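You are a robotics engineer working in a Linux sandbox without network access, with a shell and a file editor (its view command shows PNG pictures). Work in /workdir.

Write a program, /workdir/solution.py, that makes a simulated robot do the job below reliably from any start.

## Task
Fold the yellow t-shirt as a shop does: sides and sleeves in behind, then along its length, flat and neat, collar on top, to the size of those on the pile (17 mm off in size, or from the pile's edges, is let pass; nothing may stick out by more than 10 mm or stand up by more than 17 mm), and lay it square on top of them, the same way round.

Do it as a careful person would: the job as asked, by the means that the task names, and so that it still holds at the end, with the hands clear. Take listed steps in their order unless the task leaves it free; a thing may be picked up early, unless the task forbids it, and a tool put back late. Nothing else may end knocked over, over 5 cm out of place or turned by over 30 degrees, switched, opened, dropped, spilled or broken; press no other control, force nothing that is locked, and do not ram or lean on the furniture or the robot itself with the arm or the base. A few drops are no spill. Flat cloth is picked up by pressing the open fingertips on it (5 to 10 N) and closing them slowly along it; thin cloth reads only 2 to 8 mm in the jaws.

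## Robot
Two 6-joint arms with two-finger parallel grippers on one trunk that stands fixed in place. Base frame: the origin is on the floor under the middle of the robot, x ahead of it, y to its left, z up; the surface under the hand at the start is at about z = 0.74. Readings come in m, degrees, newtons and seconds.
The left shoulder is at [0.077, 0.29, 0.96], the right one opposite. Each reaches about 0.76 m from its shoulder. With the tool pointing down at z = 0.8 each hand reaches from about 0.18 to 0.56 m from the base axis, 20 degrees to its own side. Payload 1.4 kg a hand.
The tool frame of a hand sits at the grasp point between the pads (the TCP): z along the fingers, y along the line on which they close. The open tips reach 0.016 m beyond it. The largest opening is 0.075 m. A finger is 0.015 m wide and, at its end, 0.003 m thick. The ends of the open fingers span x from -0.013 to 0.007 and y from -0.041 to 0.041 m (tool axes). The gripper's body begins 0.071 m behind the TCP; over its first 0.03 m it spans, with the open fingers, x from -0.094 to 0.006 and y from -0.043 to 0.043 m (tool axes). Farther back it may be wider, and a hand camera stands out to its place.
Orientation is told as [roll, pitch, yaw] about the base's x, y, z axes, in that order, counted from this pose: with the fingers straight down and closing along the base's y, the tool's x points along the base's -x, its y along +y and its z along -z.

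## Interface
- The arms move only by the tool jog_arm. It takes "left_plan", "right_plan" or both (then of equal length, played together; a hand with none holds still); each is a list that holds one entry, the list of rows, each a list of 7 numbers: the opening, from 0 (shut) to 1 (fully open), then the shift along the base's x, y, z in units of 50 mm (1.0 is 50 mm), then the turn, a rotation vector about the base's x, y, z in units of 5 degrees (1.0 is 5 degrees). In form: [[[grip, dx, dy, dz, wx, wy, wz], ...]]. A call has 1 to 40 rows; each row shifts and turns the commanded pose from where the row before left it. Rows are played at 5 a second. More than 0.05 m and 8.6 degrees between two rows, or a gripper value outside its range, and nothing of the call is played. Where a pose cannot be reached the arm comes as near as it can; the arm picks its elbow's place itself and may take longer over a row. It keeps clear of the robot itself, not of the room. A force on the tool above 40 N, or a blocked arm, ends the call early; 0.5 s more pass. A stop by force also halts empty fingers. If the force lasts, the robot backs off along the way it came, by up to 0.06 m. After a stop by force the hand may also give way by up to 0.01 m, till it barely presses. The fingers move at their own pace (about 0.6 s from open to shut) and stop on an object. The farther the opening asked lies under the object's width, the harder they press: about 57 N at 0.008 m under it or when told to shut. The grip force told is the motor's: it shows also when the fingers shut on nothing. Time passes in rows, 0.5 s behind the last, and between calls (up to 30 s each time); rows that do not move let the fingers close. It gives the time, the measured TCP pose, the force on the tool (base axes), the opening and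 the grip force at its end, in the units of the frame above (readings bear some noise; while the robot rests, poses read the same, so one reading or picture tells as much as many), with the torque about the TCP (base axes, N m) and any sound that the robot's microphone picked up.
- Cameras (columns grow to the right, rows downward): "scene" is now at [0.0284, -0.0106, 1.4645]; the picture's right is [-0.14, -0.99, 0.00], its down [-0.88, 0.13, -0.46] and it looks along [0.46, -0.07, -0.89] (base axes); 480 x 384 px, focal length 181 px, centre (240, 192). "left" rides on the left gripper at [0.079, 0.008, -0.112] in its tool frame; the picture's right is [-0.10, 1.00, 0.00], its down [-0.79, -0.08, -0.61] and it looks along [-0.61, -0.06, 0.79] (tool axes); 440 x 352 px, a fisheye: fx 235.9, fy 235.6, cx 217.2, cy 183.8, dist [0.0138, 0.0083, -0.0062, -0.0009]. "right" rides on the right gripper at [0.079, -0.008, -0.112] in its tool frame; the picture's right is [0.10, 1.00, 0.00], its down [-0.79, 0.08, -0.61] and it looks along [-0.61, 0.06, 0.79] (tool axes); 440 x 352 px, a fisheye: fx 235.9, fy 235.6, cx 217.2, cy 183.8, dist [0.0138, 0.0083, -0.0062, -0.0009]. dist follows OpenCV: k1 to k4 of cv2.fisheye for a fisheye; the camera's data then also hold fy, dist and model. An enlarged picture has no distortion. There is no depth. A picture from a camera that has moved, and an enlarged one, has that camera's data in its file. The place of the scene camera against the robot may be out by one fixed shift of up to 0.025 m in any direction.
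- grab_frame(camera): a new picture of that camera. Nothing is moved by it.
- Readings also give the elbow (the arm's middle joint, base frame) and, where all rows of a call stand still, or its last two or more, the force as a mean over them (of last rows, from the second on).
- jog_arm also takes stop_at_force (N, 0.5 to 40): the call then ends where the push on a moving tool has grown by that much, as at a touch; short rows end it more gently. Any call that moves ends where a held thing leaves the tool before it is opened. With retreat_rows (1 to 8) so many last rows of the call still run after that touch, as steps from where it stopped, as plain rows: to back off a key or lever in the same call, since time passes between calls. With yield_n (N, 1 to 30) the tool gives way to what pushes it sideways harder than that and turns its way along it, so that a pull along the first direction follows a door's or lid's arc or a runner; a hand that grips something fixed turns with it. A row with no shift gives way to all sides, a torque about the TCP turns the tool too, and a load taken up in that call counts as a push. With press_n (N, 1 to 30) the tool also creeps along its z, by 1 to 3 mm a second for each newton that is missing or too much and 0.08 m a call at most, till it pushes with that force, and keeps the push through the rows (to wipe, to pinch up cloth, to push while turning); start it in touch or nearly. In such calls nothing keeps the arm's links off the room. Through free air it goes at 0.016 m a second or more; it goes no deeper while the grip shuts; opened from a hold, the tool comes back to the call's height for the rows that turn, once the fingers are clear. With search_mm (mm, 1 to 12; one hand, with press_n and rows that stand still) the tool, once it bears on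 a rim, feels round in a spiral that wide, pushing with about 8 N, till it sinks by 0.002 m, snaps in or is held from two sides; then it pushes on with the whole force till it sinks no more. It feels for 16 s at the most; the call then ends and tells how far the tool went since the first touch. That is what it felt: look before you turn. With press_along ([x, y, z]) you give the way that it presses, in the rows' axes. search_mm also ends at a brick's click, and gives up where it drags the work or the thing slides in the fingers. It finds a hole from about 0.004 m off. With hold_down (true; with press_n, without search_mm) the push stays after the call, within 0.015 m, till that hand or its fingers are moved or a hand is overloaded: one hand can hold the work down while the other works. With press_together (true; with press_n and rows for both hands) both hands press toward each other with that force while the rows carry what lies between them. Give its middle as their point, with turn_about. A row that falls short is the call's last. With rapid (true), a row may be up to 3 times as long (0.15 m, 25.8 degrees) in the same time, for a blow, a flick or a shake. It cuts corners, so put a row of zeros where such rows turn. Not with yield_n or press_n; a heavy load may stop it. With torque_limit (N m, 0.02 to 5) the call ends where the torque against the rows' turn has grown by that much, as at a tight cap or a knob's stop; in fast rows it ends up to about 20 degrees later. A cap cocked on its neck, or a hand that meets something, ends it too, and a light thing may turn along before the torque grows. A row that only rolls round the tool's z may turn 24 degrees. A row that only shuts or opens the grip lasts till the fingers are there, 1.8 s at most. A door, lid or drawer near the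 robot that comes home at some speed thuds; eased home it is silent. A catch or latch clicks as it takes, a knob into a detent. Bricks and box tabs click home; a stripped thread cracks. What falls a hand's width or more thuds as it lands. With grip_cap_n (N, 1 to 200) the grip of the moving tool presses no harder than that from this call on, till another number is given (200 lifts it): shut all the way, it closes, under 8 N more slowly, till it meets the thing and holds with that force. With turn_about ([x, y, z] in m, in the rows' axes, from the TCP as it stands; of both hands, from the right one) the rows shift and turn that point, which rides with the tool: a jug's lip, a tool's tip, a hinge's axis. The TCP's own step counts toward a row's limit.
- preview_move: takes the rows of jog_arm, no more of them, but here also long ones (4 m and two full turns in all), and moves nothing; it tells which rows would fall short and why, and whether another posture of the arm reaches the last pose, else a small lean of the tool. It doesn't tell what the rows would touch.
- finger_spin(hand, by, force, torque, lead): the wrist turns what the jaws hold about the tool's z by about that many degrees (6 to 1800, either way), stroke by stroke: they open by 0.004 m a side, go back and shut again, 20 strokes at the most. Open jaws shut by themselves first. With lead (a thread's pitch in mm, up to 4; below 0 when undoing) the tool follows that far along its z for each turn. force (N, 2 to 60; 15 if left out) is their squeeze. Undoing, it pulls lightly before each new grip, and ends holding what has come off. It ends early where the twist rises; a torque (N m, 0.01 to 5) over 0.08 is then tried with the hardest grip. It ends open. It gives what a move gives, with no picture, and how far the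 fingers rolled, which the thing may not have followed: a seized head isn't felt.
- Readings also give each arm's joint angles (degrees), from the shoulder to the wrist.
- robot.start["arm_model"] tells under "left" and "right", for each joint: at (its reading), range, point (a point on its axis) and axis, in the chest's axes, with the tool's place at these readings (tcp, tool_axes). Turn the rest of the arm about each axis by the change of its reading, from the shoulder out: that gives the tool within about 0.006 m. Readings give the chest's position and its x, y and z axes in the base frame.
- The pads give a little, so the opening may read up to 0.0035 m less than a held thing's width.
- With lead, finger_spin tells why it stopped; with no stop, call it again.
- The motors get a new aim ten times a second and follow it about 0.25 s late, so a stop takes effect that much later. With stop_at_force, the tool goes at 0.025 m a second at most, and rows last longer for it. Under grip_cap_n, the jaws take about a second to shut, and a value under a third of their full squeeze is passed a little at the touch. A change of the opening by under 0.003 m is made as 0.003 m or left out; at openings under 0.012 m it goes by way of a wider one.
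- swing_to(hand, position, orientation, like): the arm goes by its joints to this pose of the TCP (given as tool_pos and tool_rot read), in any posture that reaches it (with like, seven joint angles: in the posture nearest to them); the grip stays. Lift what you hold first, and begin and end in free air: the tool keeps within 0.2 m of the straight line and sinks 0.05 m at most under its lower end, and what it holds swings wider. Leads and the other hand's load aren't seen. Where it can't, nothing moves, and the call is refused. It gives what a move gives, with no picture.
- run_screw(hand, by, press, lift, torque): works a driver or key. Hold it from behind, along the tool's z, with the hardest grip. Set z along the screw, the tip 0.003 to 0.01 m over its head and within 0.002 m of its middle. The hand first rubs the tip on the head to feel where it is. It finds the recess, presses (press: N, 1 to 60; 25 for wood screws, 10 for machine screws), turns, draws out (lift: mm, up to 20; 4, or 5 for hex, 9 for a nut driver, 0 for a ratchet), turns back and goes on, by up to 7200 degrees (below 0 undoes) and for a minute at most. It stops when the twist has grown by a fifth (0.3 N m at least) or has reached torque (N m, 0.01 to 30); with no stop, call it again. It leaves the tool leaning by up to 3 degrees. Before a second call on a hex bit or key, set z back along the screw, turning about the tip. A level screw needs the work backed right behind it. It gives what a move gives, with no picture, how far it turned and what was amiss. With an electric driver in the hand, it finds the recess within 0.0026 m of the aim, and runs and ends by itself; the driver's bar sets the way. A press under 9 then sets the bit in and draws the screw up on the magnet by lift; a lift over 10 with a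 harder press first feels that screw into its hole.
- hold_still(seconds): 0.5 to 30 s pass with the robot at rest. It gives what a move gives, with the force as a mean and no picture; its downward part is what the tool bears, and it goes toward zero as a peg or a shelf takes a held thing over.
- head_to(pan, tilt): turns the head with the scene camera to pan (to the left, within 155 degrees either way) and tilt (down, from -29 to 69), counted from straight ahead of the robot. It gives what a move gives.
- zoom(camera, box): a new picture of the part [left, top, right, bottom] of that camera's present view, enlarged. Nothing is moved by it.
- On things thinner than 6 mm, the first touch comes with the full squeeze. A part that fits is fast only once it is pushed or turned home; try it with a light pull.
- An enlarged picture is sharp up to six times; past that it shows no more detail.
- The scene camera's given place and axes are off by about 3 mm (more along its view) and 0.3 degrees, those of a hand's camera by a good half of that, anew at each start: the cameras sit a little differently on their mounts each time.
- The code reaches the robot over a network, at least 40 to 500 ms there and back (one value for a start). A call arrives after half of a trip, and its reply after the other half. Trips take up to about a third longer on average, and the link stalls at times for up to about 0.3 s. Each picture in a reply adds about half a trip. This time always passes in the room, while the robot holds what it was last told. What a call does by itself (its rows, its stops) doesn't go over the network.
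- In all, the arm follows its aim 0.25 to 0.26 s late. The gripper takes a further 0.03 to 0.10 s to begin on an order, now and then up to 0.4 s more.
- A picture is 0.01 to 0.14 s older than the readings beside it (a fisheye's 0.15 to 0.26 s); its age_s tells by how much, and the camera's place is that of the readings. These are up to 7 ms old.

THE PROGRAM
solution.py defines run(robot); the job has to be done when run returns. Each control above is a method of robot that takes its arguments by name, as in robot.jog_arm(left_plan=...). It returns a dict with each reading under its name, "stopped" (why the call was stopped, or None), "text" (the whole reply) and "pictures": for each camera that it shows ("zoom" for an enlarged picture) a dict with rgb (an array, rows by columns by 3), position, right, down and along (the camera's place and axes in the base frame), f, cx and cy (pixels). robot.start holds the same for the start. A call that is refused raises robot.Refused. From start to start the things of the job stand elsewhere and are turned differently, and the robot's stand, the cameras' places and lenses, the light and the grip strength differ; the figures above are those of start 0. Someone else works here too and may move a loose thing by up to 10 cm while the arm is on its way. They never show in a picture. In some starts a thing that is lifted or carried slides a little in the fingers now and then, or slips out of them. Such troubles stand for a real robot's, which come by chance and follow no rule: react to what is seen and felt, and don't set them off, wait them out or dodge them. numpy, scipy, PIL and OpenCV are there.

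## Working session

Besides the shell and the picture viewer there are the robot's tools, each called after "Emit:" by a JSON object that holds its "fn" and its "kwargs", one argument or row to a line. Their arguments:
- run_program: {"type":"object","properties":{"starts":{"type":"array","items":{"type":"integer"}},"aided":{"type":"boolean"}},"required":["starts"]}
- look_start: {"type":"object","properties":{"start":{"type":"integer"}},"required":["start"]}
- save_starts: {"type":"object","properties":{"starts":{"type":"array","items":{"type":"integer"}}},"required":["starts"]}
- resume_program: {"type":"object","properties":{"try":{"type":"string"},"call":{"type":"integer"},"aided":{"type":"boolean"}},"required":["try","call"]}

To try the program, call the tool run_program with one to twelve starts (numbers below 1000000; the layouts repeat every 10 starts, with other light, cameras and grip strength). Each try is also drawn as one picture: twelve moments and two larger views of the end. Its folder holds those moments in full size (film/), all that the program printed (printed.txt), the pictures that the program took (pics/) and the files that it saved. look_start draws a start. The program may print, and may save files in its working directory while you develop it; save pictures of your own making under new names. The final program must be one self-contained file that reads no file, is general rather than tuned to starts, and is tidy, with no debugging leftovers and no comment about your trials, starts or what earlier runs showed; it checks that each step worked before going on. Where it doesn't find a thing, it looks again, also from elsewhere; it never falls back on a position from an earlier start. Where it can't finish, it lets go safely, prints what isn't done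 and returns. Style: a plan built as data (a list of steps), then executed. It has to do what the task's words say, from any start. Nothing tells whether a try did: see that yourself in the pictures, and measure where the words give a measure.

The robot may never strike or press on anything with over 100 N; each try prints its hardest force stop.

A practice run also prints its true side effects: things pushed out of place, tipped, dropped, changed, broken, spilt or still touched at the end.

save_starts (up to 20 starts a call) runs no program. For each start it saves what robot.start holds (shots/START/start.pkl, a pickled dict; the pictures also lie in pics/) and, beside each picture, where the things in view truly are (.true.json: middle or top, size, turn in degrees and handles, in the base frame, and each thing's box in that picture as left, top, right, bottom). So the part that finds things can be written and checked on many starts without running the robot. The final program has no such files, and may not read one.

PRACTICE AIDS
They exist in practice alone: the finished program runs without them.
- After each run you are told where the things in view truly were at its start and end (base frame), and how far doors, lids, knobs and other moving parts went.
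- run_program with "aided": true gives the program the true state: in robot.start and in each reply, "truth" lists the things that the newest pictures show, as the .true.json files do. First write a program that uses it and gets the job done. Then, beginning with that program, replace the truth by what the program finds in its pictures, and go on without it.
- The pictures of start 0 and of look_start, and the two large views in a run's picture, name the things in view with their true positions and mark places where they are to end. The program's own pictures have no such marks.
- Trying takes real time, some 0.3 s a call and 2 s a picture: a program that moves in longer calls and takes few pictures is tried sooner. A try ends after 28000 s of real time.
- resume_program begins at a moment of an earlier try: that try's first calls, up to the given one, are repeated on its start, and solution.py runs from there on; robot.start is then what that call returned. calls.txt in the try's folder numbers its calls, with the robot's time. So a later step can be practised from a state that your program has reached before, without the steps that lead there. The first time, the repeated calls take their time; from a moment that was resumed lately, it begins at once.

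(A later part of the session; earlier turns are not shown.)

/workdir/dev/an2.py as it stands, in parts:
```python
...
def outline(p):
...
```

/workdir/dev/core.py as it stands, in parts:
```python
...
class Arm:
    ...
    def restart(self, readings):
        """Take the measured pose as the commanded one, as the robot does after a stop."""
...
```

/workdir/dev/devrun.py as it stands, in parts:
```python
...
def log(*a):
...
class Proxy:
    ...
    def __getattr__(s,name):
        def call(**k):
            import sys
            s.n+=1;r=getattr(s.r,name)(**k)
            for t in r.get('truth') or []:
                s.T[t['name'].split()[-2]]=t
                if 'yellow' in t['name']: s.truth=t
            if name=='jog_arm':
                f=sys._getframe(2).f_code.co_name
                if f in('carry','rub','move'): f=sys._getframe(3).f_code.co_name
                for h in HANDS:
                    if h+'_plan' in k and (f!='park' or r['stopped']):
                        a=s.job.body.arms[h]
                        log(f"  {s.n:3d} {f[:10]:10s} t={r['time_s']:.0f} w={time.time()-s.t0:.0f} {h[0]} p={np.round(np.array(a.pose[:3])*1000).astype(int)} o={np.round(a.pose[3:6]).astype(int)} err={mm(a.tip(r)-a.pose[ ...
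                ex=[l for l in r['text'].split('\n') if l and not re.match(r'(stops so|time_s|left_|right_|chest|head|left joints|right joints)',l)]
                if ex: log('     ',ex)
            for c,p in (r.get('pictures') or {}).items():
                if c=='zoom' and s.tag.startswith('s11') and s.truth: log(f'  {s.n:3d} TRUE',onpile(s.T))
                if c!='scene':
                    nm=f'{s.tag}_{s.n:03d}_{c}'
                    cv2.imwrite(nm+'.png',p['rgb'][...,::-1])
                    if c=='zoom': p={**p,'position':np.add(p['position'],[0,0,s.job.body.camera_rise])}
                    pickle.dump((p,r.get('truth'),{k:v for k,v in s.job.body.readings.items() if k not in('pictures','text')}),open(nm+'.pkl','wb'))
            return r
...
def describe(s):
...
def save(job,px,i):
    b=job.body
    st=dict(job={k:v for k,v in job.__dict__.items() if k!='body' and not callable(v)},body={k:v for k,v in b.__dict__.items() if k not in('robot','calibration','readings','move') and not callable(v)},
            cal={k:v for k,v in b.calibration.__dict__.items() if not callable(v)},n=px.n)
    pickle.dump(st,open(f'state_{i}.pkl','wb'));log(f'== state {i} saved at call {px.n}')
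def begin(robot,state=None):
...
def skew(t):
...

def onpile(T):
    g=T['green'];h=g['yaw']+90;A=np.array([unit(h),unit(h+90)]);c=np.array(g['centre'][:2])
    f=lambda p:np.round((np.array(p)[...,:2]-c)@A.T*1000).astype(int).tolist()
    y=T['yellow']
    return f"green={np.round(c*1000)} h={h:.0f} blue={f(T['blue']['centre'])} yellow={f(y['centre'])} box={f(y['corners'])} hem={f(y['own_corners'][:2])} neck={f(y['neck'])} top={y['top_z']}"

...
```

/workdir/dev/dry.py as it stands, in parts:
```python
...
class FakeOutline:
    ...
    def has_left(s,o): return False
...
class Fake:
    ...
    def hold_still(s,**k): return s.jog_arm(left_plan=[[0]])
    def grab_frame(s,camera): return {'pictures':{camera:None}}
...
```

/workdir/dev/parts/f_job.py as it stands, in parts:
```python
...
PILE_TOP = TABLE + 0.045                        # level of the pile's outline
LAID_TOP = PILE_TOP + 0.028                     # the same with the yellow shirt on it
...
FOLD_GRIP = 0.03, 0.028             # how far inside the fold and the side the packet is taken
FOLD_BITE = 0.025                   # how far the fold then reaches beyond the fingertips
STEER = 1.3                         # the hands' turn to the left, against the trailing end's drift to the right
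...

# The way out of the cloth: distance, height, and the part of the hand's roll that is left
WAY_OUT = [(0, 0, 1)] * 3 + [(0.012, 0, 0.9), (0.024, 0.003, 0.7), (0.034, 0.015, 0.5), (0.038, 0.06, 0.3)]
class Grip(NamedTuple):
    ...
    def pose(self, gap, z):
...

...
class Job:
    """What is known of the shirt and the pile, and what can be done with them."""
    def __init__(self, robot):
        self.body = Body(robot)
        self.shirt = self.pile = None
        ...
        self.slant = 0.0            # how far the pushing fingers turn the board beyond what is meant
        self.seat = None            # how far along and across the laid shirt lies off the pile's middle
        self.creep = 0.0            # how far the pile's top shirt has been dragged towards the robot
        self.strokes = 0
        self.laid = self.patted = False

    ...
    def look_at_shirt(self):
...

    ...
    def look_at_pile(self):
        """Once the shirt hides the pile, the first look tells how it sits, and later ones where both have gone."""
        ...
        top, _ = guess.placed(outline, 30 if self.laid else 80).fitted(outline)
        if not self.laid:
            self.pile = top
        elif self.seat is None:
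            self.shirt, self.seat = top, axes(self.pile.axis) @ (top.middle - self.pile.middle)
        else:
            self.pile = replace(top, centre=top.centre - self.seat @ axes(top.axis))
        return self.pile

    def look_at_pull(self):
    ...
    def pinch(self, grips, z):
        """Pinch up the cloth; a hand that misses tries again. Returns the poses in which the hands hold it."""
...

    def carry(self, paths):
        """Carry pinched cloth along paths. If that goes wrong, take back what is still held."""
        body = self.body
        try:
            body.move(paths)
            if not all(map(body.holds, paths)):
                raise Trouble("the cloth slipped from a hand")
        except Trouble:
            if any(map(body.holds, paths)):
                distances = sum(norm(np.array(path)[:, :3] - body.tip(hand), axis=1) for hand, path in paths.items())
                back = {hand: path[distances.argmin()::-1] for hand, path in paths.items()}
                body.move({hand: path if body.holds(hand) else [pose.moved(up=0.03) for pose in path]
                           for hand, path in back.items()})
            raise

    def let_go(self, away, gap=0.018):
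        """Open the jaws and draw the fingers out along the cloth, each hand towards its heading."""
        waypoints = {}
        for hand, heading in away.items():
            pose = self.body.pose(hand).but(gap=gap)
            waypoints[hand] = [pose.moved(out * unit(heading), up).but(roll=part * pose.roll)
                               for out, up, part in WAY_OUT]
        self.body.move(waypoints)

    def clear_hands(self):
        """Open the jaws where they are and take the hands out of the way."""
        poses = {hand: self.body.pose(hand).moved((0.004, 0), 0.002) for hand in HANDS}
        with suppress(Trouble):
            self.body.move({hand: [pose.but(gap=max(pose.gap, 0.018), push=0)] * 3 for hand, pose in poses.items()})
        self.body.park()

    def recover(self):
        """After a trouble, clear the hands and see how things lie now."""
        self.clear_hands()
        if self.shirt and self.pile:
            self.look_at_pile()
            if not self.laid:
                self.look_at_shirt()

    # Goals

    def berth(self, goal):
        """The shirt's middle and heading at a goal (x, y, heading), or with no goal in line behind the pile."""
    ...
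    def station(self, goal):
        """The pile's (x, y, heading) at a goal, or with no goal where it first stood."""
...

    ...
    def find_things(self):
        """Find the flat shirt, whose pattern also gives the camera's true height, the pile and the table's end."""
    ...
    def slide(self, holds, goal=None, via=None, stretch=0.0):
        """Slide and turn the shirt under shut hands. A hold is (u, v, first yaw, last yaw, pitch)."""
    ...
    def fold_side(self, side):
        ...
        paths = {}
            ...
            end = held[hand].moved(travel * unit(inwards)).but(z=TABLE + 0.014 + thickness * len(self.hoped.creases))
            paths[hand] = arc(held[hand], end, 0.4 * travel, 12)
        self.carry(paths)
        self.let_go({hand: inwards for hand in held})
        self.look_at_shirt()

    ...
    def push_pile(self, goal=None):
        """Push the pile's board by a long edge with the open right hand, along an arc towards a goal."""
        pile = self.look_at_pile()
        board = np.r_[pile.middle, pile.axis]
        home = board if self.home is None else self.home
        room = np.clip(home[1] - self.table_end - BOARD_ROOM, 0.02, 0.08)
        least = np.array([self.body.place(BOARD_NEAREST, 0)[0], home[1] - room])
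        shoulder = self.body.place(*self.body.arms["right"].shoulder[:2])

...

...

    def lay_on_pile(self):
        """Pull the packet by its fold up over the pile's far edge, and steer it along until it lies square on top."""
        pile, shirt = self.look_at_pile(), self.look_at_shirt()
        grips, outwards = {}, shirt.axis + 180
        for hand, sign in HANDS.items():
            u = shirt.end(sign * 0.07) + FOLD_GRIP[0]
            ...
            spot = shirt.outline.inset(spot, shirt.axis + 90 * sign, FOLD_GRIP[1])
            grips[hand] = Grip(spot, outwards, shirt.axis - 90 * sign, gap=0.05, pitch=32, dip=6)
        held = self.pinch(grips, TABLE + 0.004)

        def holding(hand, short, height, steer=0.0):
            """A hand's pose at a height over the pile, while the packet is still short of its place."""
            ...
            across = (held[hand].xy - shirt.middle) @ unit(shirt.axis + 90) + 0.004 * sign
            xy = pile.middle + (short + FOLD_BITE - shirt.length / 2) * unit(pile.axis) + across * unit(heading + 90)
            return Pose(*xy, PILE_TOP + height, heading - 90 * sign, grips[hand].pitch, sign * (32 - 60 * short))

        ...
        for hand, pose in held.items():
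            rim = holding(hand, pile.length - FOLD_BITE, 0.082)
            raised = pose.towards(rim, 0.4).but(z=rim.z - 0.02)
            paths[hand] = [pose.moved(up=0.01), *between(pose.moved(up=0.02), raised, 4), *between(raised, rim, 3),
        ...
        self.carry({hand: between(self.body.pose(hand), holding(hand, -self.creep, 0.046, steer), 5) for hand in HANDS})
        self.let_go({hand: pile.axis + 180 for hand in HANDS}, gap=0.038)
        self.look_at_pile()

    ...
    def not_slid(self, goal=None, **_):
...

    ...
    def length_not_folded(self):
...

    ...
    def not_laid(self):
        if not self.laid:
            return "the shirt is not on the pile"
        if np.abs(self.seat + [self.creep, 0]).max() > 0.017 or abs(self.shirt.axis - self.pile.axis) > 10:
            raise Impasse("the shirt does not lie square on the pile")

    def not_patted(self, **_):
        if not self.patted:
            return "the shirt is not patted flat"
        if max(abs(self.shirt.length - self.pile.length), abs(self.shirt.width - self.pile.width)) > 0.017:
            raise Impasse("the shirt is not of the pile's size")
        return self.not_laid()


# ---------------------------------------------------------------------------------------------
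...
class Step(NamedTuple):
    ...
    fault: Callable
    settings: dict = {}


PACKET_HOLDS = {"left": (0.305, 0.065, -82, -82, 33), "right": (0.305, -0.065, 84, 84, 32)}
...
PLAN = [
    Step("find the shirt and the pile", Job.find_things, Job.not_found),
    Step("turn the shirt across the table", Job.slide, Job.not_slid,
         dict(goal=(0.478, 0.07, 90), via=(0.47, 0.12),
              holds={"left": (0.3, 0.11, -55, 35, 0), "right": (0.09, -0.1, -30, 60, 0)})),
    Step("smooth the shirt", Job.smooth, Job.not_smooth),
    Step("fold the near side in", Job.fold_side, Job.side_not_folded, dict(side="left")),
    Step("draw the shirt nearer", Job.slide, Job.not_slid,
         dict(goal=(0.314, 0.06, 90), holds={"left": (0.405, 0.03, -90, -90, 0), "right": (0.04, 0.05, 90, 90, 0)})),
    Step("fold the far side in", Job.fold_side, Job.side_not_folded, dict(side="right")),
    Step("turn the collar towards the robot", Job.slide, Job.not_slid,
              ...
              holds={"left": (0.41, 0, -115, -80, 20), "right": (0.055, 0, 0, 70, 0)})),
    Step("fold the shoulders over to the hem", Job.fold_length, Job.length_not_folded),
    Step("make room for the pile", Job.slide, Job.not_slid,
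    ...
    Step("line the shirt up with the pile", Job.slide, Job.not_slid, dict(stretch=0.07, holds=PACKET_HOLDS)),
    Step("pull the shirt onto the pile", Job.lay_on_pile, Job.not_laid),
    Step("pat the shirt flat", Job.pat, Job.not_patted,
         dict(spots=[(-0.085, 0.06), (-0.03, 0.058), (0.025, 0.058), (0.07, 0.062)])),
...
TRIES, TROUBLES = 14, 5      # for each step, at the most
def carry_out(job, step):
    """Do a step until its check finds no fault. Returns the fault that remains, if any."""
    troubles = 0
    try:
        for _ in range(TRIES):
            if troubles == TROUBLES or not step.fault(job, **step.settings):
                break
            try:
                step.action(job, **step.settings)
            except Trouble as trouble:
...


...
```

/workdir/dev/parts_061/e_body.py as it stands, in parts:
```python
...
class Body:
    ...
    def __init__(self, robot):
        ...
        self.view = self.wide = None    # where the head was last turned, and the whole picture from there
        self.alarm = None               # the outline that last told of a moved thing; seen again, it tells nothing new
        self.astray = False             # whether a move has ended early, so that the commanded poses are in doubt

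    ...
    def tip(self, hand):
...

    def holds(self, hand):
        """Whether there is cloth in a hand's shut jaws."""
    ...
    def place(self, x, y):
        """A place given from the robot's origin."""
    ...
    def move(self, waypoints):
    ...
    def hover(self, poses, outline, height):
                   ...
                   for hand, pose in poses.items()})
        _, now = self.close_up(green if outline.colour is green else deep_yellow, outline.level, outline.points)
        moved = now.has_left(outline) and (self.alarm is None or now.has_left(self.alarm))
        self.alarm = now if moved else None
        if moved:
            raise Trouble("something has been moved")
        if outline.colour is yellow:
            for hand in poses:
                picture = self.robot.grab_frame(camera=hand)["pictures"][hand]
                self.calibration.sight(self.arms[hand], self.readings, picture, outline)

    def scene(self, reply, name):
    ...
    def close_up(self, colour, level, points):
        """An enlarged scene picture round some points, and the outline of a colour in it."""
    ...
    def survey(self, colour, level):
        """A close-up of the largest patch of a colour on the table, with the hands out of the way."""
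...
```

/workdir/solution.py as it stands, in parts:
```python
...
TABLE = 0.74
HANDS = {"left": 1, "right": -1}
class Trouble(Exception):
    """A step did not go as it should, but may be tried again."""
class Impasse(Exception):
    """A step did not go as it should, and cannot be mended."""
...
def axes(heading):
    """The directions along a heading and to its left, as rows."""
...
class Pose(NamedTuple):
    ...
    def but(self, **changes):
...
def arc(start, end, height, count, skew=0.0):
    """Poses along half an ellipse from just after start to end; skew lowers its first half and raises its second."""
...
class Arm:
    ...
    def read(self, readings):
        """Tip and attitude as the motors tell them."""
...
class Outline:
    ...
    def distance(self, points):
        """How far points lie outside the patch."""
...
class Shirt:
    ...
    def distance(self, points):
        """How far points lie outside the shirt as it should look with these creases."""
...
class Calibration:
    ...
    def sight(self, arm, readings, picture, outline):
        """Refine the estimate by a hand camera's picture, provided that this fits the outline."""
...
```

```bash
cd /workdir && python - <<'E'
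import re
def sub(f,a,b):
    s=open(f).read();assert s.count(a)==1,(f,a,s.count(a));open(f,'w').write(s.replace(a,b))
B='dev/parts/e_body.py';J='dev/parts/f_job.py'
sub(B,"""        self.alarm = None               # the outline that last told of a moved thing; seen again, it tells nothing new
""","""        self.alarms = {}                # by colour, the outline that last told of a moved thing
""")
sub(B,'''        _, now = self.close_up(green if outline.colour is green else deep_yellow, outline.level, outline.points)
        moved = now.has_left(outline) and (self.alarm is None or now.has_left(self.alarm))
        self.alarm = now if moved else None
        if moved:
            raise Trouble("something has been moved")
        if outline.colour is yellow:
            for hand in poses:
                picture = self.robot.grab_frame(camera=hand)["pictures"][hand]
                self.calibration.sight(self.arms[hand], self.readings, picture, outline)
''','''        self.expect(outline)
        if outline.colour is yellow:
            for hand in poses:
                picture = self.robot.grab_frame(camera=hand)["pictures"][hand]
                self.calibration.sight(self.arms[hand], self.readings, picture, outline)

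    def expect(self, outline):
        """See that the thing with this outline is still in place. The same alarm twice tells nothing new."""
        _, now = self.close_up(green if outline.colour is green else deep_yellow, outline.level, outline.points)
        alarm = self.alarms.pop(now.colour, outline)
        if now.has_left(outline) and now.has_left(alarm):
            self.alarms[now.colour] = now
            raise Trouble("something has been moved")
''')
sub(J,'''        if not self.laid:
            self.pile = top
        elif self.seat is None:
            self.shirt, self.seat = top, axes(self.pile.axis) @ (top.middle - self.pile.middle)
        else:
            self.pile = replace(top, centre=top.centre - self.seat @ axes(top.axis))
        return self.pile
''','''        if not self.laid:
            self.pile = top
        elif self.seat is None:
            self.shirt, self.seat = top, axes(self.pile.axis) @ (top.middle - self.pile.middle)
        else:
            self.shirt, self.pile = top, replace(top, centre=top.centre - self.seat @ axes(top.axis))
        return self.pile
''')
s=open(J).read()
a=s.index('    def carry(self, paths):');b=s.index('    def let_go(')
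s=s[:a]+'''    def carry(self, paths):
        self.body.move(paths)
        if not all(map(self.body.holds, paths)):
            raise Trouble("the cloth slipped from a hand")

    def turn_over(self, paths):
        """Carry a flap over. If that goes wrong, take back what is held, or on if the rest has fallen that way."""
        body = self.body
        try:
            self.carry(paths)
        except Trouble:
            empty = [hand for hand in paths if not body.holds(hand)]
            if len(empty) < len(paths):
                distances = sum(norm(np.array(path)[:, :3] - body.tip(hand), axis=1) for hand, path in paths.items())
                reached = distances.argmin()
                rest = slice(reached, None, 1 if empty and reached > 0.42 * len(distances) else -1)
                body.move({hand: [pose.moved(up=0.03 if hand in empty else 0) for pose in path[rest]]
                           for hand, path in paths.items()})
            raise

'''+s[b:]
open(J,'w').write(s)
sub(J,'''            paths[hand] = arc(held[hand], end, 0.4 * travel, 12)
        self.carry(paths)''','''            paths[hand] = arc(held[hand], end, 0.4 * travel, 12)
        self.turn_over(paths)''')
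sub(J,'''        self.carry(paths)
        self.let_go({hand: axis + sign''','''        self.turn_over(paths)
        self.let_go({hand: axis + sign''')
sub(J,'''            self.body.move({hand: [pose.but(gap=max(pose.gap, 0.018), push=0)] * 3 for hand, pose in poses.items()})
''','''            self.body.move({hand: [pose.but(gap=max(pose.gap, gap), push=0)] * 4 for hand, pose in poses.items()})
''')
sub(J,'''        poses = {hand: self.body.pose(hand).moved((0.004, 0), 0.002) for hand in HANDS}
''','''        poses = {hand: self.body.pose(hand).moved((0.004, 0), 0.002) for hand in HANDS}
        gap = FOLD_RELEASE if self.shirt and "end" in self.shirt.creases else FLAP_RELEASE
''')
sub(J,"def let_go(self, away, gap=0.018):","def let_go(self, away, gap=FLAP_RELEASE):")
sub(J,"for hand in HANDS}, gap=0.038)","for hand in HANDS}, FOLD_RELEASE)")
sub(J,'''# The way out of the cloth: distance''','''FLAP_RELEASE, FOLD_RELEASE = 0.018, 0.038       # how far the jaws open to let go of a flap, and of the packet's fold

# The way out of the cloth: distance''')
sub(J,'''        if self.shirt and self.pile:
            self.look_at_pile()
            if not self.laid:
                self.look_at_shirt()
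''','''        if self.shirt and self.pile:
            if "end" in self.shirt.creases and not self.laid:
                _, packet = self.body.survey(deep_yellow, LAID_TOP)
                self.laid = self.pile.distance(packet.points).min() < -0.045
            self.look_at_pile()
            if not self.laid:
                self.look_at_shirt()
''')
sub(J,'''        pile = self.look_at_pile()
        board = np.r_[pile.middle, pile.axis]
''','''        pile = self.look_at_pile()
        if self.laid and norm(self.seat) > 0.05:
            raise Impasse("the shirt hangs over the pile's edge")
        board = np.r_[pile.middle, pile.axis]
''')
sub(J,'''    def lay_on_pile(self):
        """Pull the packet by its fold up over the pile's far edge, and steer it along until it lies square on top."""
        pile, shirt = self.look_at_pile(), self.look_at_shirt()
        grips, outwards = {}, shirt.axis + 180
''','''    def take_fold(self, z):
        """Pinch the packet near both ends of its fold, which lies towards the robot."""
        shirt = self.shirt
        grips, outwards = {}, shirt.axis + 180
''')
sub(J,'''gap=0.05, pitch=32, dip=6)
        held = self.pinch(grips, TABLE + 0.004)

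''','''gap=0.05, pitch=FOLD_PITCH, dip=6)
        return self.pinch(grips, z)

    def lay_on_pile(self):
        """Pull the packet by its fold up over the pile's far edge, and on until it lies square on top."""
        pile, shirt = self.look_at_pile(), self.look_at_shirt()
        if self.not_slid() or self.length_not_folded():
            raise Trouble("the shirt does not lie ready behind the pile")
        held = self.take_fold(TABLE + 0.004)
        self.body.expect(pile.outline)
        self.pull(held, shirt.length)

    def draw_square(self):
        """Take up a packet that has got only part of the way onto the pile, and pull it on."""
        self.pull(self.take_fold(PILE_TOP + 0.01), self.pile.length)

    def pull(self, held, length):
        """Pull the held packet along over the pile, steer it by sight, and let it go when it lies square."""
        pile, shirt = self.pile, self.shirt

''')
sub(J,"(short + FOLD_BITE - shirt.length / 2)","(short + FOLD_BITE - length / 2)")
sub(J,"heading - 90 * sign, grips[hand].pitch, sign","heading - 90 * sign, FOLD_PITCH, sign")
sub(J,"            rim = holding(hand, pile.length - FOLD_BITE, 0.082)\n","            rim = pose.moved(up=0.04) if self.laid else holding(hand, pile.length - FOLD_BITE, 0.082)\n")
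sub(J,'''        self.carry(paths)
        self.laid = True
''','''        self.seat = None
        self.carry(paths)
        self.laid = True
''')
sub(J,'''FOLD_BITE = 0.025 ''','''FOLD_PITCH = 32                     # how far the hands lean apart
FOLD_BITE = 0.025 ''')
sub(J,'''            return "the shirt is not on the pile"
        if np.abs(self.seat + [self.creep, 0]).max() > 0.017 or abs(self.shirt.axis - self.pile.axis) > 10:
''','''            return "the shirt is not on the pile"

    def not_square(self):
        along, across = self.seat + [self.creep, 0]
        if along > 0.02:
            return "the shirt lies too far back on the pile"
        if max(abs(along), abs(across)) > 0.017 or abs(self.shirt.axis - self.pile.axis) > 10:
''')
sub(J,"        return self.not_laid()\n","        return self.not_square()\n")
sub(J,'''    settings: dict = {}
''','''    settings: dict = {}
    rests_on: int = 0       # how many of the steps before it are made good again after a trouble
''')
sub(J,'dict(side="left")),','dict(side="left"), rests_on=2),')
sub(J,'dict(side="right")),','dict(side="right"), rests_on=1),')
sub(J,'Job.fold_length, Job.length_not_folded),','Job.fold_length, Job.length_not_folded, rests_on=1),')
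sub(J,'''Job.lay_on_pile, Job.not_laid),
''','''Job.lay_on_pile, Job.not_laid, rests_on=2),
    Step("draw the shirt square", Job.draw_square, Job.not_square),
''')
sub(J,'''    troubles = 0
    try:
        for _ in range(TRIES):
            if troubles == TROUBLES or not step.fault(job, **step.settings):
                break
            try:
''','''    troubles, number = 0, PLAN.index(step)
    try:
        for _ in range(TRIES):
            if troubles == TROUBLES or not step.fault(job, **step.settings):
                break
            for earlier in PLAN[number - step.rests_on:number] if troubles else []:
                fault = carry_out(job, earlier)
                if fault:
                    return fault
            try:
''')
E
cat dev/dry.py
```

```text
# dry run: fake robot, reports reach / clearance margins of every move
import sys;sys.path.insert(0,'/workdir/dev')
import build,core,pickle
from core import *
def box(x,y,z,n=4): return np.array([[a,b,c] for a in np.linspace(*x,n) for b in np.linspace(*y,n) for c in np.linspace(*z,n)])
HANDPTS=np.vstack([box((.05,.098),(-.035,.035),(.068,.09),5),box((-.006,.094),(-.043,.043),(.087,.12),5),box((-.1,-.065),(-.022,.022),(.108,.148),3),box((.014,.074),(-.03,.03),(.12,.2),3),box((-.007,.013),(-.01,.01),(.0,.08),2)])
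def body_points(arm,q):
    tip,R,_=arm.forward(q);P=HANDPTS@R.T+tip
    a=turn('z',q[0]);b=a@turn('y',q[1]);c=b@turn('y',q[2]);d=c@turn('y',q[3])
    p2=arm.shoulder+.02*a[:,0]+UPPER_ARM*b[:,2];p3=p2+c@FOREARM;p4=p3-WRIST*d[:,2]
    L=np.vstack([np.linspace(arm.shoulder,p2,6),np.linspace(p2,p3,7),np.linspace(p3,p4,3)])
    return P,L
def margins(arms,qs,pile=None):
    from scipy.spatial.distance import cdist
    B={h:body_points(arms[h],qs[h]) for h in qs};m={}
    for h,(P,L) in B.items():
        q=np.degrees(qs[h])
        m[h[0]+'plate']=min(np.maximum(P[:,0]-.17,P[:,2]-.85).min(),np.maximum(L[-1,0]-.21,L[-1,2]-.89))*1000
        if pile is not None:
            l=np.abs((P[:-8,:2]-pile.middle)@np.array([unit(pile.axis),unit(pile.axis+90)]).T)-[.125,.105]
            m[h[0]+'pile']=np.maximum(l.max(1),P[:-8,2]-PT[0]).min()*1000
        m[h[0]+'table']=(P[:-8,2].min()-.74)*1000
        m[h[0]+'J6']=118-abs(q[5]);m[h[0]+'J5']=90-abs(q[4]);m[h[0]+'J4']=min(178+q[3],5-q[3])
    (P,L),(Q,M)=B['left'],B['right']
    m['hands']=min(cdist(P,Q).min(),cdist(P,M).min()-.04,cdist(L,Q).min()-.04,cdist(L,M).min()-.115)*1000
    return m
PT=[.791];DR=[0.0,0.007]
class FakeOutline:
    level=.746;colour=yellow;points=None;area=1;mask=np.ones(1)
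    def has_left(s,o): return False
    def inset(s,p,*a): return p
class Fake:
    class Refused(Exception): pass
    def __init__(s,start): s.start=start;s.t=0
    def jog_arm(s,**k):
        n=len([v for kk,v in k.items() if 'plan' in kk][0][0]);s.t+=n*.2+.7
        A=s.job.body.arms;r={'stopped':None,'text':''}
        for h,a in A.items():
            tip,R,_=a.forward(a.q);r[h+'_tool_pos']=tip+R@TIP_TO_TCP;r[h+'_tool_rot']=Rotation.from_matrix(R).as_euler('xyz',degrees=True);r[h+'_opening']=.003;r[h+'_grasp_force']=50
        return r
    def head_to(s,**k): pass
    def hold_still(s,**k): return s.jog_arm(left_plan=[[0]])
    def grab_frame(s,camera): return {'pictures':{camera:None}}
def make(start):
    st=pickle.load(open(f'/workdir/shots/{start}/start.pkl','rb'))
    import json,glob
    T={t['name']:t for t in json.load(open(glob.glob(f'/workdir/shots/{start+10*(start==4)}/pics/*scene*.true.json')[0]))['things']}
    f=Fake(st);job=Job(f);f.job=job
    y=T['yellow t-shirt'];C=np.array(y['own_corners'])[:,:2];o=(C[0]+C[1])/2;u=np.array(y['neck'][:2])-o;u/=np.linalg.norm(u)
    job.shirt=Shirt(o+u*MIDDLE,heading_of(u))
    g=T['folded green t-shirt'];h=g['yaw']+90
    job.pile=Shirt(np.array(g['centre'][:2])-unit(h)*(COLLAR-.1145-MIDDLE),h,{'left':(.0945,.0945),'right':(.0945,.0945),'end':(.223,.223)})
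    job.body.calibration.sight=lambda *a:True
    job.shirt.outline=FakeOutline()
    def look(*a):
        job.body.park();job.shirt=job.hoped or job.shirt;job.hoped=None;return job.shirt
    job.look_at_shirt=look
    job.body.close_up=lambda *a:(None,job.shirt.outline);Shirt.followed=lambda s,*a:s
    job.body.tip=lambda h:np.array(job.body.pose(h)[:3])
    def lookp():
        p=job.body.pose('right');l=sys._getframe(1).f_locals
        if 'fingers' in l:
            m=pushed(l['board'],l['way'],l['bend'])[:2];job.pushes.append((l['board'].copy(),l['way'],l['bend']));job.pile=replace(job.pile,centre=job.pile.centre+m-job.pile.middle)
            if job.verbose: print('   pile',m.round(3),round(job.pile.axis),'lever',round(lever_for(l['bend']),3))
        if job.laid and job.seat is None: job.seat=np.zeros(2);job.shirt=job.pile
        job.body.park();return job.pile
    job.table_end=job.pile.middle[1]-.22;job.look_at_pile=lookp;job.pushes=[];job.look_at_pull=lambda:DR[0];job.creep=DR[1]
    job.pile.outline=FakeOutline()
    def after(st):
        if st.action is Job.fold_length:
            job.shirt.centre=job.at-[.402-MIDDLE,0];print('   fold end',job.at.round(3)) if job.verbose else 0
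        if st.action is Job.push_pile:
            pass
        if st.action is Job.lay_on_pile: PT[0]=.826
        if st.action is Job.smooth: PT[0]=.791
    def let_go(a,old=job.let_go,**k):
        job.at=np.mean([job.body.pose(h).xy for h in HANDS],0);old(a,**k)
    job.let_go=let_go
    job.fake_after=after
    rec={h:[] for h in HANDS}
    for h,a in job.body.arms.items():
        def row(p,a=a,h=h,old=a.row):
            r=old(p);rec[h].append((a.q.copy(),np.degrees(Rotation.from_matrix(a.forward(a.q)[1]@p.attitude.T).magnitude())));return r
        a.row=row
    old=job.body.move;job.worst={}
    def move(w,*a,**k):
        for h in rec: rec[h].clear()
        old(w,*a,**k);A=job.body.arms;M={}
        for i in range(max(map(len,rec.values()))):
            m=margins(A,{h:rec[h][i][0] if rec[h] else A[h].q for h in rec},None if sys._getframe(1).f_code.co_name=='push_pile' and i>7 else job.pile)
            for h in rec: m[h[0]+'lean']=-rec[h][i][1] if rec[h] else 0
            for kk,v in m.items():
                if v<M.get(kk,(1e9,))[0]: M[kk]=(v,i)
        for kk,v in M.items(): job.worst[kk]=min(job.worst.get(kk,1e9),v[0])
        if job.verbose: print(f'     {sys._getframe(1).f_code.co_name:12s} n={i+1:3d}',' '.join(f'{kk}={v[0]:.0f}@{v[1]}' for kk,v in M.items() if v[0]<(-.5 if 'lean' in kk else 12 if 'J' in kk else 35)))
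    job.body.move=move
    return job,f
if __name__=='__main__':
    for a in sys.argv[2:]: exec(a)
    starts=eval(sys.argv[1]);W={}
    for start in starts:
        job,f=make(start);job.verbose=len(starts)==1
        job.body.park()
        for i,st in enumerate(PLAN[1:]):
            if job.verbose: print(st.what,f'{f.t:.0f}')
            job.worst={}
            if st.action is Job.smooth: job.shirt.outline.points=np.array([job.shirt.at(u,v) for u,v in[(0,.12),(.4,.12),(0,-.12),(.38,-.12)]])
            st.action(job,**st.settings)
            if st.action is Job.push_pile:
                for _ in range(5):
                    if st.fault(job,**st.settings): st.action(job,**st.settings)
                gap=min(job.shirt.distance(np.array([pushed(b,w*t,k)[:2]+a*unit(pushed(b,w*t,k)[2])+c*unit(pushed(b,w*t,k)[2]+90) for t in np.linspace(0,1,20) for a in(-.125,.135) for c in (-.105,0,.115)])).min() for b,w,k in job.pushes)
                print(start,'pushes',[(float(round(w,2)),float(round(k,1))) for _,w,k in job.pushes],'end',(np.r_[job.pile.middle*1e3,job.pile.axis]-job.station(st.settings.get('goal'))*[1e3,1e3,1]).round(),'gap',round(gap*1e3),st.fault(job,**st.settings));job.pushes=[]
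            if hasattr(job,'fake_after'): job.fake_after(st)
            for k,v in job.worst.items():
                if v<W.setdefault(st.what,{}).get(k,(1e9,))[0]: W[st.what][k]=(v,start)
    for w,M in W.items(): print(w,':',' '.join(f'{kk}={v[0]:.0f}#{v[1]}' for kk,v in M.items() if v[0]<(-.5 if 'lean' in kk else 12 if 'J' in kk else 35)))
    print('time',f.t)
```

```bash
cd /workdir && python - <<'E'
def sub(f,a,b):
    s=open(f).read();assert s.count(a)==1,(f,a,s.count(a));open(f,'w').write(s.replace(a,b))
J='dev/parts/f_job.py'
sub(J,"        if along > 0.02:\n","        if along > 0.017:\n")
sub(J,"if max(abs(along), abs(across)) > 0.017 or","if max(-along, abs(across)) > 0.017 or")
sub(J,'''            raise Impasse("the shirt is not of the pile's size")
        return self.not_square()
''','''            raise Impasse("the shirt is not of the pile's size")
        if self.not_square():
            raise Impasse("the shirt has slid back on the pile")
''')
D='dev/dry.py'
sub(D,"def let_go(a,old=job.let_go,**k):\n        job.at=np.mean([job.body.pose(h).xy for h in HANDS],0);old(a,**k)","def let_go(a,*b,old=job.let_go,**k):\n        job.at=np.mean([job.body.pose(h).xy for h in HANDS],0);old(a,*b,**k)")
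sub(D,"    job.let_go=let_go\n","    job.let_go=let_go;job.length_not_folded=lambda:None\n")
E
python dev/dry.py '[0,7]' | cut -c1-200; awk 'length>120' dev/core.py
cat > dev/inject.py <<'E'
from devrun import *
import sys
def slip(job,px,step,hands,part):
    body=job.body;old=body.move;done=set();hands=[h for h in HANDS if h[0] in hands]
    def move(w):
        if done or px.tag!=f's{step}' or sys._getframe(1).f_code.co_name!='carry': return old(w)
        done.add(1);k=int(part*len(w['left']));log('INJECT slip',step,hands,part)
        old({h:p[:k] for h,p in w.items()})
        old({h:[body.pose(h).but(gap=.04)]*4+[body.pose(h).but(gap=.04).moved(up=u) for u in(.015,.03,.03)]+[body.pose(h).moved(up=.03)]*4 for h in hands})
        px.zoom(camera='scene',box=[130,70,390,278])
        body.readings,body.astray=px.hold_still(seconds=.5),True
        for arm in body.arms.values(): arm.restart(body.readings)
        raise Trouble('a move ended early (slip)')
    body.move=move
def secret(job,px,step,what,shift,twist):
    """really move a thing just before the pinch of a step, and let the program keep its old belief"""
    old=job.pinch;done=set()
    def pinch(*a):
        if not done and px.tag==f's{step}':
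            done.add(1);keep=job.shirt,job.pile,job.home,job.slant;px.tag='x';log('INJECT move',what,shift,twist)
            t=job.shirt if what=='shirt' else job.pile;goal=(*(t.middle+shift-job.body.place(0,0)),t.axis+twist)
            if what=='shirt': job.slide(**{**core.PLAN[{3:1,5:4,7:6,11:10}[step]].settings,'goal':goal,'via':None})
            else: job.push_pile(goal)
            job.shirt,job.pile,job.home,job.slant=keep;px.tag=f's{step}';log('INJECT done')
        return old(*a)
    job.pinch=pinch
def shift_pile(job,px,goal):
    px.tag='pre';job.find_things();goal=np.array(goal,float);keep=job.shirt;job.shirt=replace(keep,centre=keep.centre+[0,.0])
    old=core.BOARD_LEEWAY;core.BOARD_LEEWAY=np.array([.014,.014,4])
    try:
        for _ in range(5):
            p=job.pile;d=np.r_[p.middle,p.axis]-job.station(tuple(goal))
            if norm(d[:2])<.016 and abs(d[2])<5: break
            job.push_pile(tuple(goal))
    except Trouble as e: log('PRE trouble',e);job.recover()
    core.BOARD_LEEWAY=old;log('PRE pile',describe(job.pile),px.T['green'],px.T['blue'],px.T['linen'])
    job.home=None;job.slant=0.;job.shirt=job.pile=None
def go(robot,case,state=None,first=0):
    job,px=begin(robot,state)
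    if state and 'alarm' in job.body.__dict__: job.body.alarms={}
    core.print=lambda *a:(log('PRINT',*a),print(*a))
    if 'pile' in case: shift_pile(job,px,case['pile'])
    if 'slip' in case: slip(job,px,*case['slip'])
    if 'move' in case: secret(job,px,*case['move'])
    old=core.carry_out
    def carry_out(j,st):
        i=next(i for i,s in enumerate(core.PLAN) if s is st);t=px.tag
        if i<first and sys._getframe(1).f_code.co_name=='run': return None
        px.tag=f's{i}';log('##',i,st.what);f=old(j,st)
        if not f: save(job,px,i)
        if px.truth and i in(5,7,8,11,12,13,14): log('TRUTH',i,skew(px.truth),onpile(px.T) if i>10 else '',*([px.T['linen']['centre'],px.T['linen']['yaw']+90] if i==14 else []))
        px.tag=t;return f
    core.carry_out=carry_out;core.Job,J=(lambda r:job),core.Job
    core.run(px)
E
sed -i "s/if f in('carry','rub','move'): f=sys._getframe(3).f_code.co_name/if f in('carry','rub','move'): f=sys._getframe(3).f_code.co_name/; s/if k not in('robot','calibration','readings','move') and not callable(v)/if k not in('robot','calibration','readings','move') and not callable(v)/; s/s.tag.startswith('s11')/s.tag[:3] in('s11','s12')/" dev/devrun.py
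grep -n "state 1[01] saved\|state 9 saved" runs/062_start13{08,09,10}/log.txt
cat > solution.py <<'E'
import sys; sys.path.insert(0,'/workdir/dev')
from inject import go
def run(robot):
    go(robot,dict(slip=(11,'r',.6)),'/workdir/runs/062_start1310/state_10.pkl',11)
E
```

```text
0 pushes [(0.19, -0.2), (0.19, -0.2)] end [4. 1. 2.] gap 35 None
0 pushes [(-0.19, -0.2), (-0.19, -0.2)] end [-0.  0.  0.] gap 9 None
7 pushes [(-0.04, -2.4), (0.24, 3.7), (0.2, -1.3)] end [ 0. -0.  0.] gap 33 None
7 pushes [(-0.13, -3.7), (-0.14, 3.7), (-0.14, 3.7)] end [-5. -3.  6.] gap -11 None
turn the shirt across the table : lJ4=12#0 llean=-30#0 rlean=-24#0
smooth the shirt : llean=-17#7 rlean=-25#7
fold the near side in : 
draw the shirt nearer : 
fold the far side in : llean=-4#7
turn the collar towards the robot : lJ6=10#0 rtable=30#0 rlean=-39#0
fold the shoulders over to the hem : lplate=24#0 ltable=18#0 rplate=24#0 rpile=32#0 rtable=22#0 llean=-21#7 rlean=-19#0
make room for the pile : ltable=25#0 rtable=16#0 hands=30#0 llean=-19#0 rlean=-26#0
push the pile in front of the shirt : rlean=-7#7
line the shirt up with the pile : ltable=25#7 rtable=14#0 llean=-19#7 rlean=-27#0
pull the shirt onto the pile : lplate=15#0 lpile=20#0 rpile=16#0 hands=34#7 rlean=-6#0
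draw the shirt square : lplate=22#0 lpile=35#0 rpile=35#0
pat the shirt flat : 
push the pile back into its place : rpile=25#0 rlean=-11#7
time 293.39999999999986
runs/062_start1308/log.txt:113:== state 9 saved at call 106
runs/062_start1308/log.txt:115:== state 10 saved at call 106
runs/062_start1308/log.txt:163:== state 11 saved at call 144
runs/062_start1309/log.txt:107:== state 9 saved at call 98
runs/062_start1309/log.txt:116:== state 10 saved at call 106
runs/062_start1310/log.txt:99:== state 9 saved at call 89
runs/062_start1310/log.txt:101:== state 10 saved at call 89
```

Emit:
{"fn": "resume_program", "kwargs": {
  "try": "062_start1310",
  "call": 89,
  "aided": true
}}

```text
start 1310: the program crashed; ended at 175 s after 2 calls; force stops 0; side effects: shirt board was pushed out of place; picture: runs/063_start1310/film.png
truly, at the start (base frame, m): yellow t-shirt middle [0.549, -0.022, 0.742], its own corners (two of the hem, then the upper outer ends) [[0.32, -0.191, 0.742], [0.316, 0.142, 0.742], [0.661, 0.232, 0.743], [0.667, -0.273, 0.743]], the middle of its top edge [0.752, -0.019, 0.742], 100% lying open; folded green t-shirt middle [0.484, -0.418, 0.78], turned -74.0 degrees; folded blue t-shirt middle [0.493, -0.406, 0.759], turned -76.0 degrees; linen board middle [0.487, -0.412, 0.744], turned -75.0 degrees
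truly, at the end (base frame, m): yellow t-shirt middle [0.677, 0.005, 0.753], its own corners (two of the hem, then the upper outer ends) [[0.757, 0.035, 0.75], [0.755, 0.016, 0.75], [0.721, 0.025, 0.752], [0.718, -0.017, 0.748]], the middle of its top edge [0.789, 0.014, 0.742], 27% lying open
Traceback (most recent call last):
  File "solution.py", line 4, in run
    go(robot,dict(slip=(11,'r',.6)),'/workdir/runs/062_start1310/state_10.pkl',11)
    ~~^^^^^^^^^^^^^^^^^^^^^^^^^^^^^^^^^^^^^^^^^^^^^^^^^^^^^^^^^^^^^^^^^^^^^^^^^^^^
  File "/workdir/dev/inject.py", line 54, in go
    core.run(px)
    ~~~~~~~~^^^^
  File "/workdir/dev/core.py", line 1246, in run
    fault = carry_out(job, step)
  File "/workdir/dev/inject.py", line 49, in carry_out
    px.tag=f's{i}';log('##',i,st.what);f=old(j,st)
                                         ~~~^^^^^^
  File "/workdir/dev/core.py", line 1233, in carry_out
    step.action(job, **step.settings)
    ~~~~~~~~~~~^^^^^^^^^^^^^^^^^^^^^^
  File "/workdir/dev/core.py", line 1077, in lay_on_pile
    pile, shirt = self.look_at_pile(), self.look_at_shirt()
                  ~~~~~~~~~~~~~~~~~^^
  File "/workdir/dev/devrun.py", line 45, in f
    s=old(*a,**k);log(f'  {px.n:3d} {name[8:]}',describe(s),*(['top',px.truth['top_z']] if px.truth else []));return s
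  File "/workdir/dev/core.py", line 798, in look_at_pile
    _, outline = self.body.survey(*((deep_yellow, LAID_TOP) if self.laid else (green, PILE_TOP)))
                 ~~~~~~~~~~~~~~~~^^^^^^^^^^^^^^^^^^^^^^^^^^^^^^^^^^^^^^^^^^^^^^^^^^^^^^^^^^^^^^^^
  File "/workdir/dev/core.py", line 664, in survey
    return self.close_up(colour, level, rough.points)
           ~~~~~~~~~~~~~^^^^^^^^^^^^^^^^^^^^^^^^^^^^^
  File "/workdir/dev/core.py", line 651, in close_up
    picture = self.scene(self.robot.zoom(camera="scene", box=box.tolist()), "zoom")
                         ~~~~~~~~~~~~~~~^^^^^^^^^^^^^^^^^^^^^^^^^^^^^^^^^^
  File "/workdir/dev/devrun.py", line 31, in call
    if c=='zoom' and s.tag[:3] in('s11','s12') and s.truth: log(f'  {s.n:3d} TRUE',onpile(s.T))
                                                                                   ~~~~~~^^^^^
  File "/workdir/dev/devrun.py", line 129, in onpile
    g=T['green'];h=g['yaw']+90;A=np.array([unit(h),unit(h+90)]);c=np.array(g['centre'][:2])
      ~^^^^^^^^^
KeyError: 'green'
```

```bash
cd /workdir && sed -i "s/^def onpile(T):/def onpile(T):\n    if not {'green','blue','yellow'}<=set(T): return ''/" dev/devrun.py
```

```text
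(no output)
```

Emit:
{"fn": "resume_program", "kwargs": {
  "try": "062_start1310",
  "call": 89,
  "aided": true
}}

```text
start 1310: the program ran to its end; ended at 282 s after 54 calls; force stops 0; side effects: none; picture: runs/064_start1310/film.png
truly, at the start (base frame, m): yellow t-shirt middle [0.549, -0.022, 0.742], its own corners (two of the hem, then the upper outer ends) [[0.32, -0.191, 0.742], [0.316, 0.142, 0.742], [0.661, 0.232, 0.743], [0.667, -0.273, 0.743]], the middle of its top edge [0.752, -0.019, 0.742], 100% lying open; folded green t-shirt middle [0.484, -0.418, 0.78], turned -74.0 degrees; folded blue t-shirt middle [0.493, -0.406, 0.759], turned -76.0 degrees; linen board middle [0.487, -0.412, 0.744], turned -75.0 degrees
truly, at the end (base frame, m): yellow t-shirt middle [0.458, -0.434, 0.802], its own corners (two of the hem, then the upper outer ends) [[0.534, -0.381, 0.801], [0.535, -0.406, 0.8], [0.495, -0.404, 0.802], [0.505, -0.448, 0.799]], the middle of its top edge [0.563, -0.402, 0.792], 27% lying open; folded green t-shirt middle [0.467, -0.429, 0.78], turned -71.0 degrees; folded blue t-shirt middle [0.487, -0.416, 0.759], turned -73.0 degrees; linen board middle [0.485, -0.42, 0.744], turned -72.0 degrees
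While trying to pull the shirt onto the pile: a move ended early (slip).
The shirt lies folded on the pile.
```

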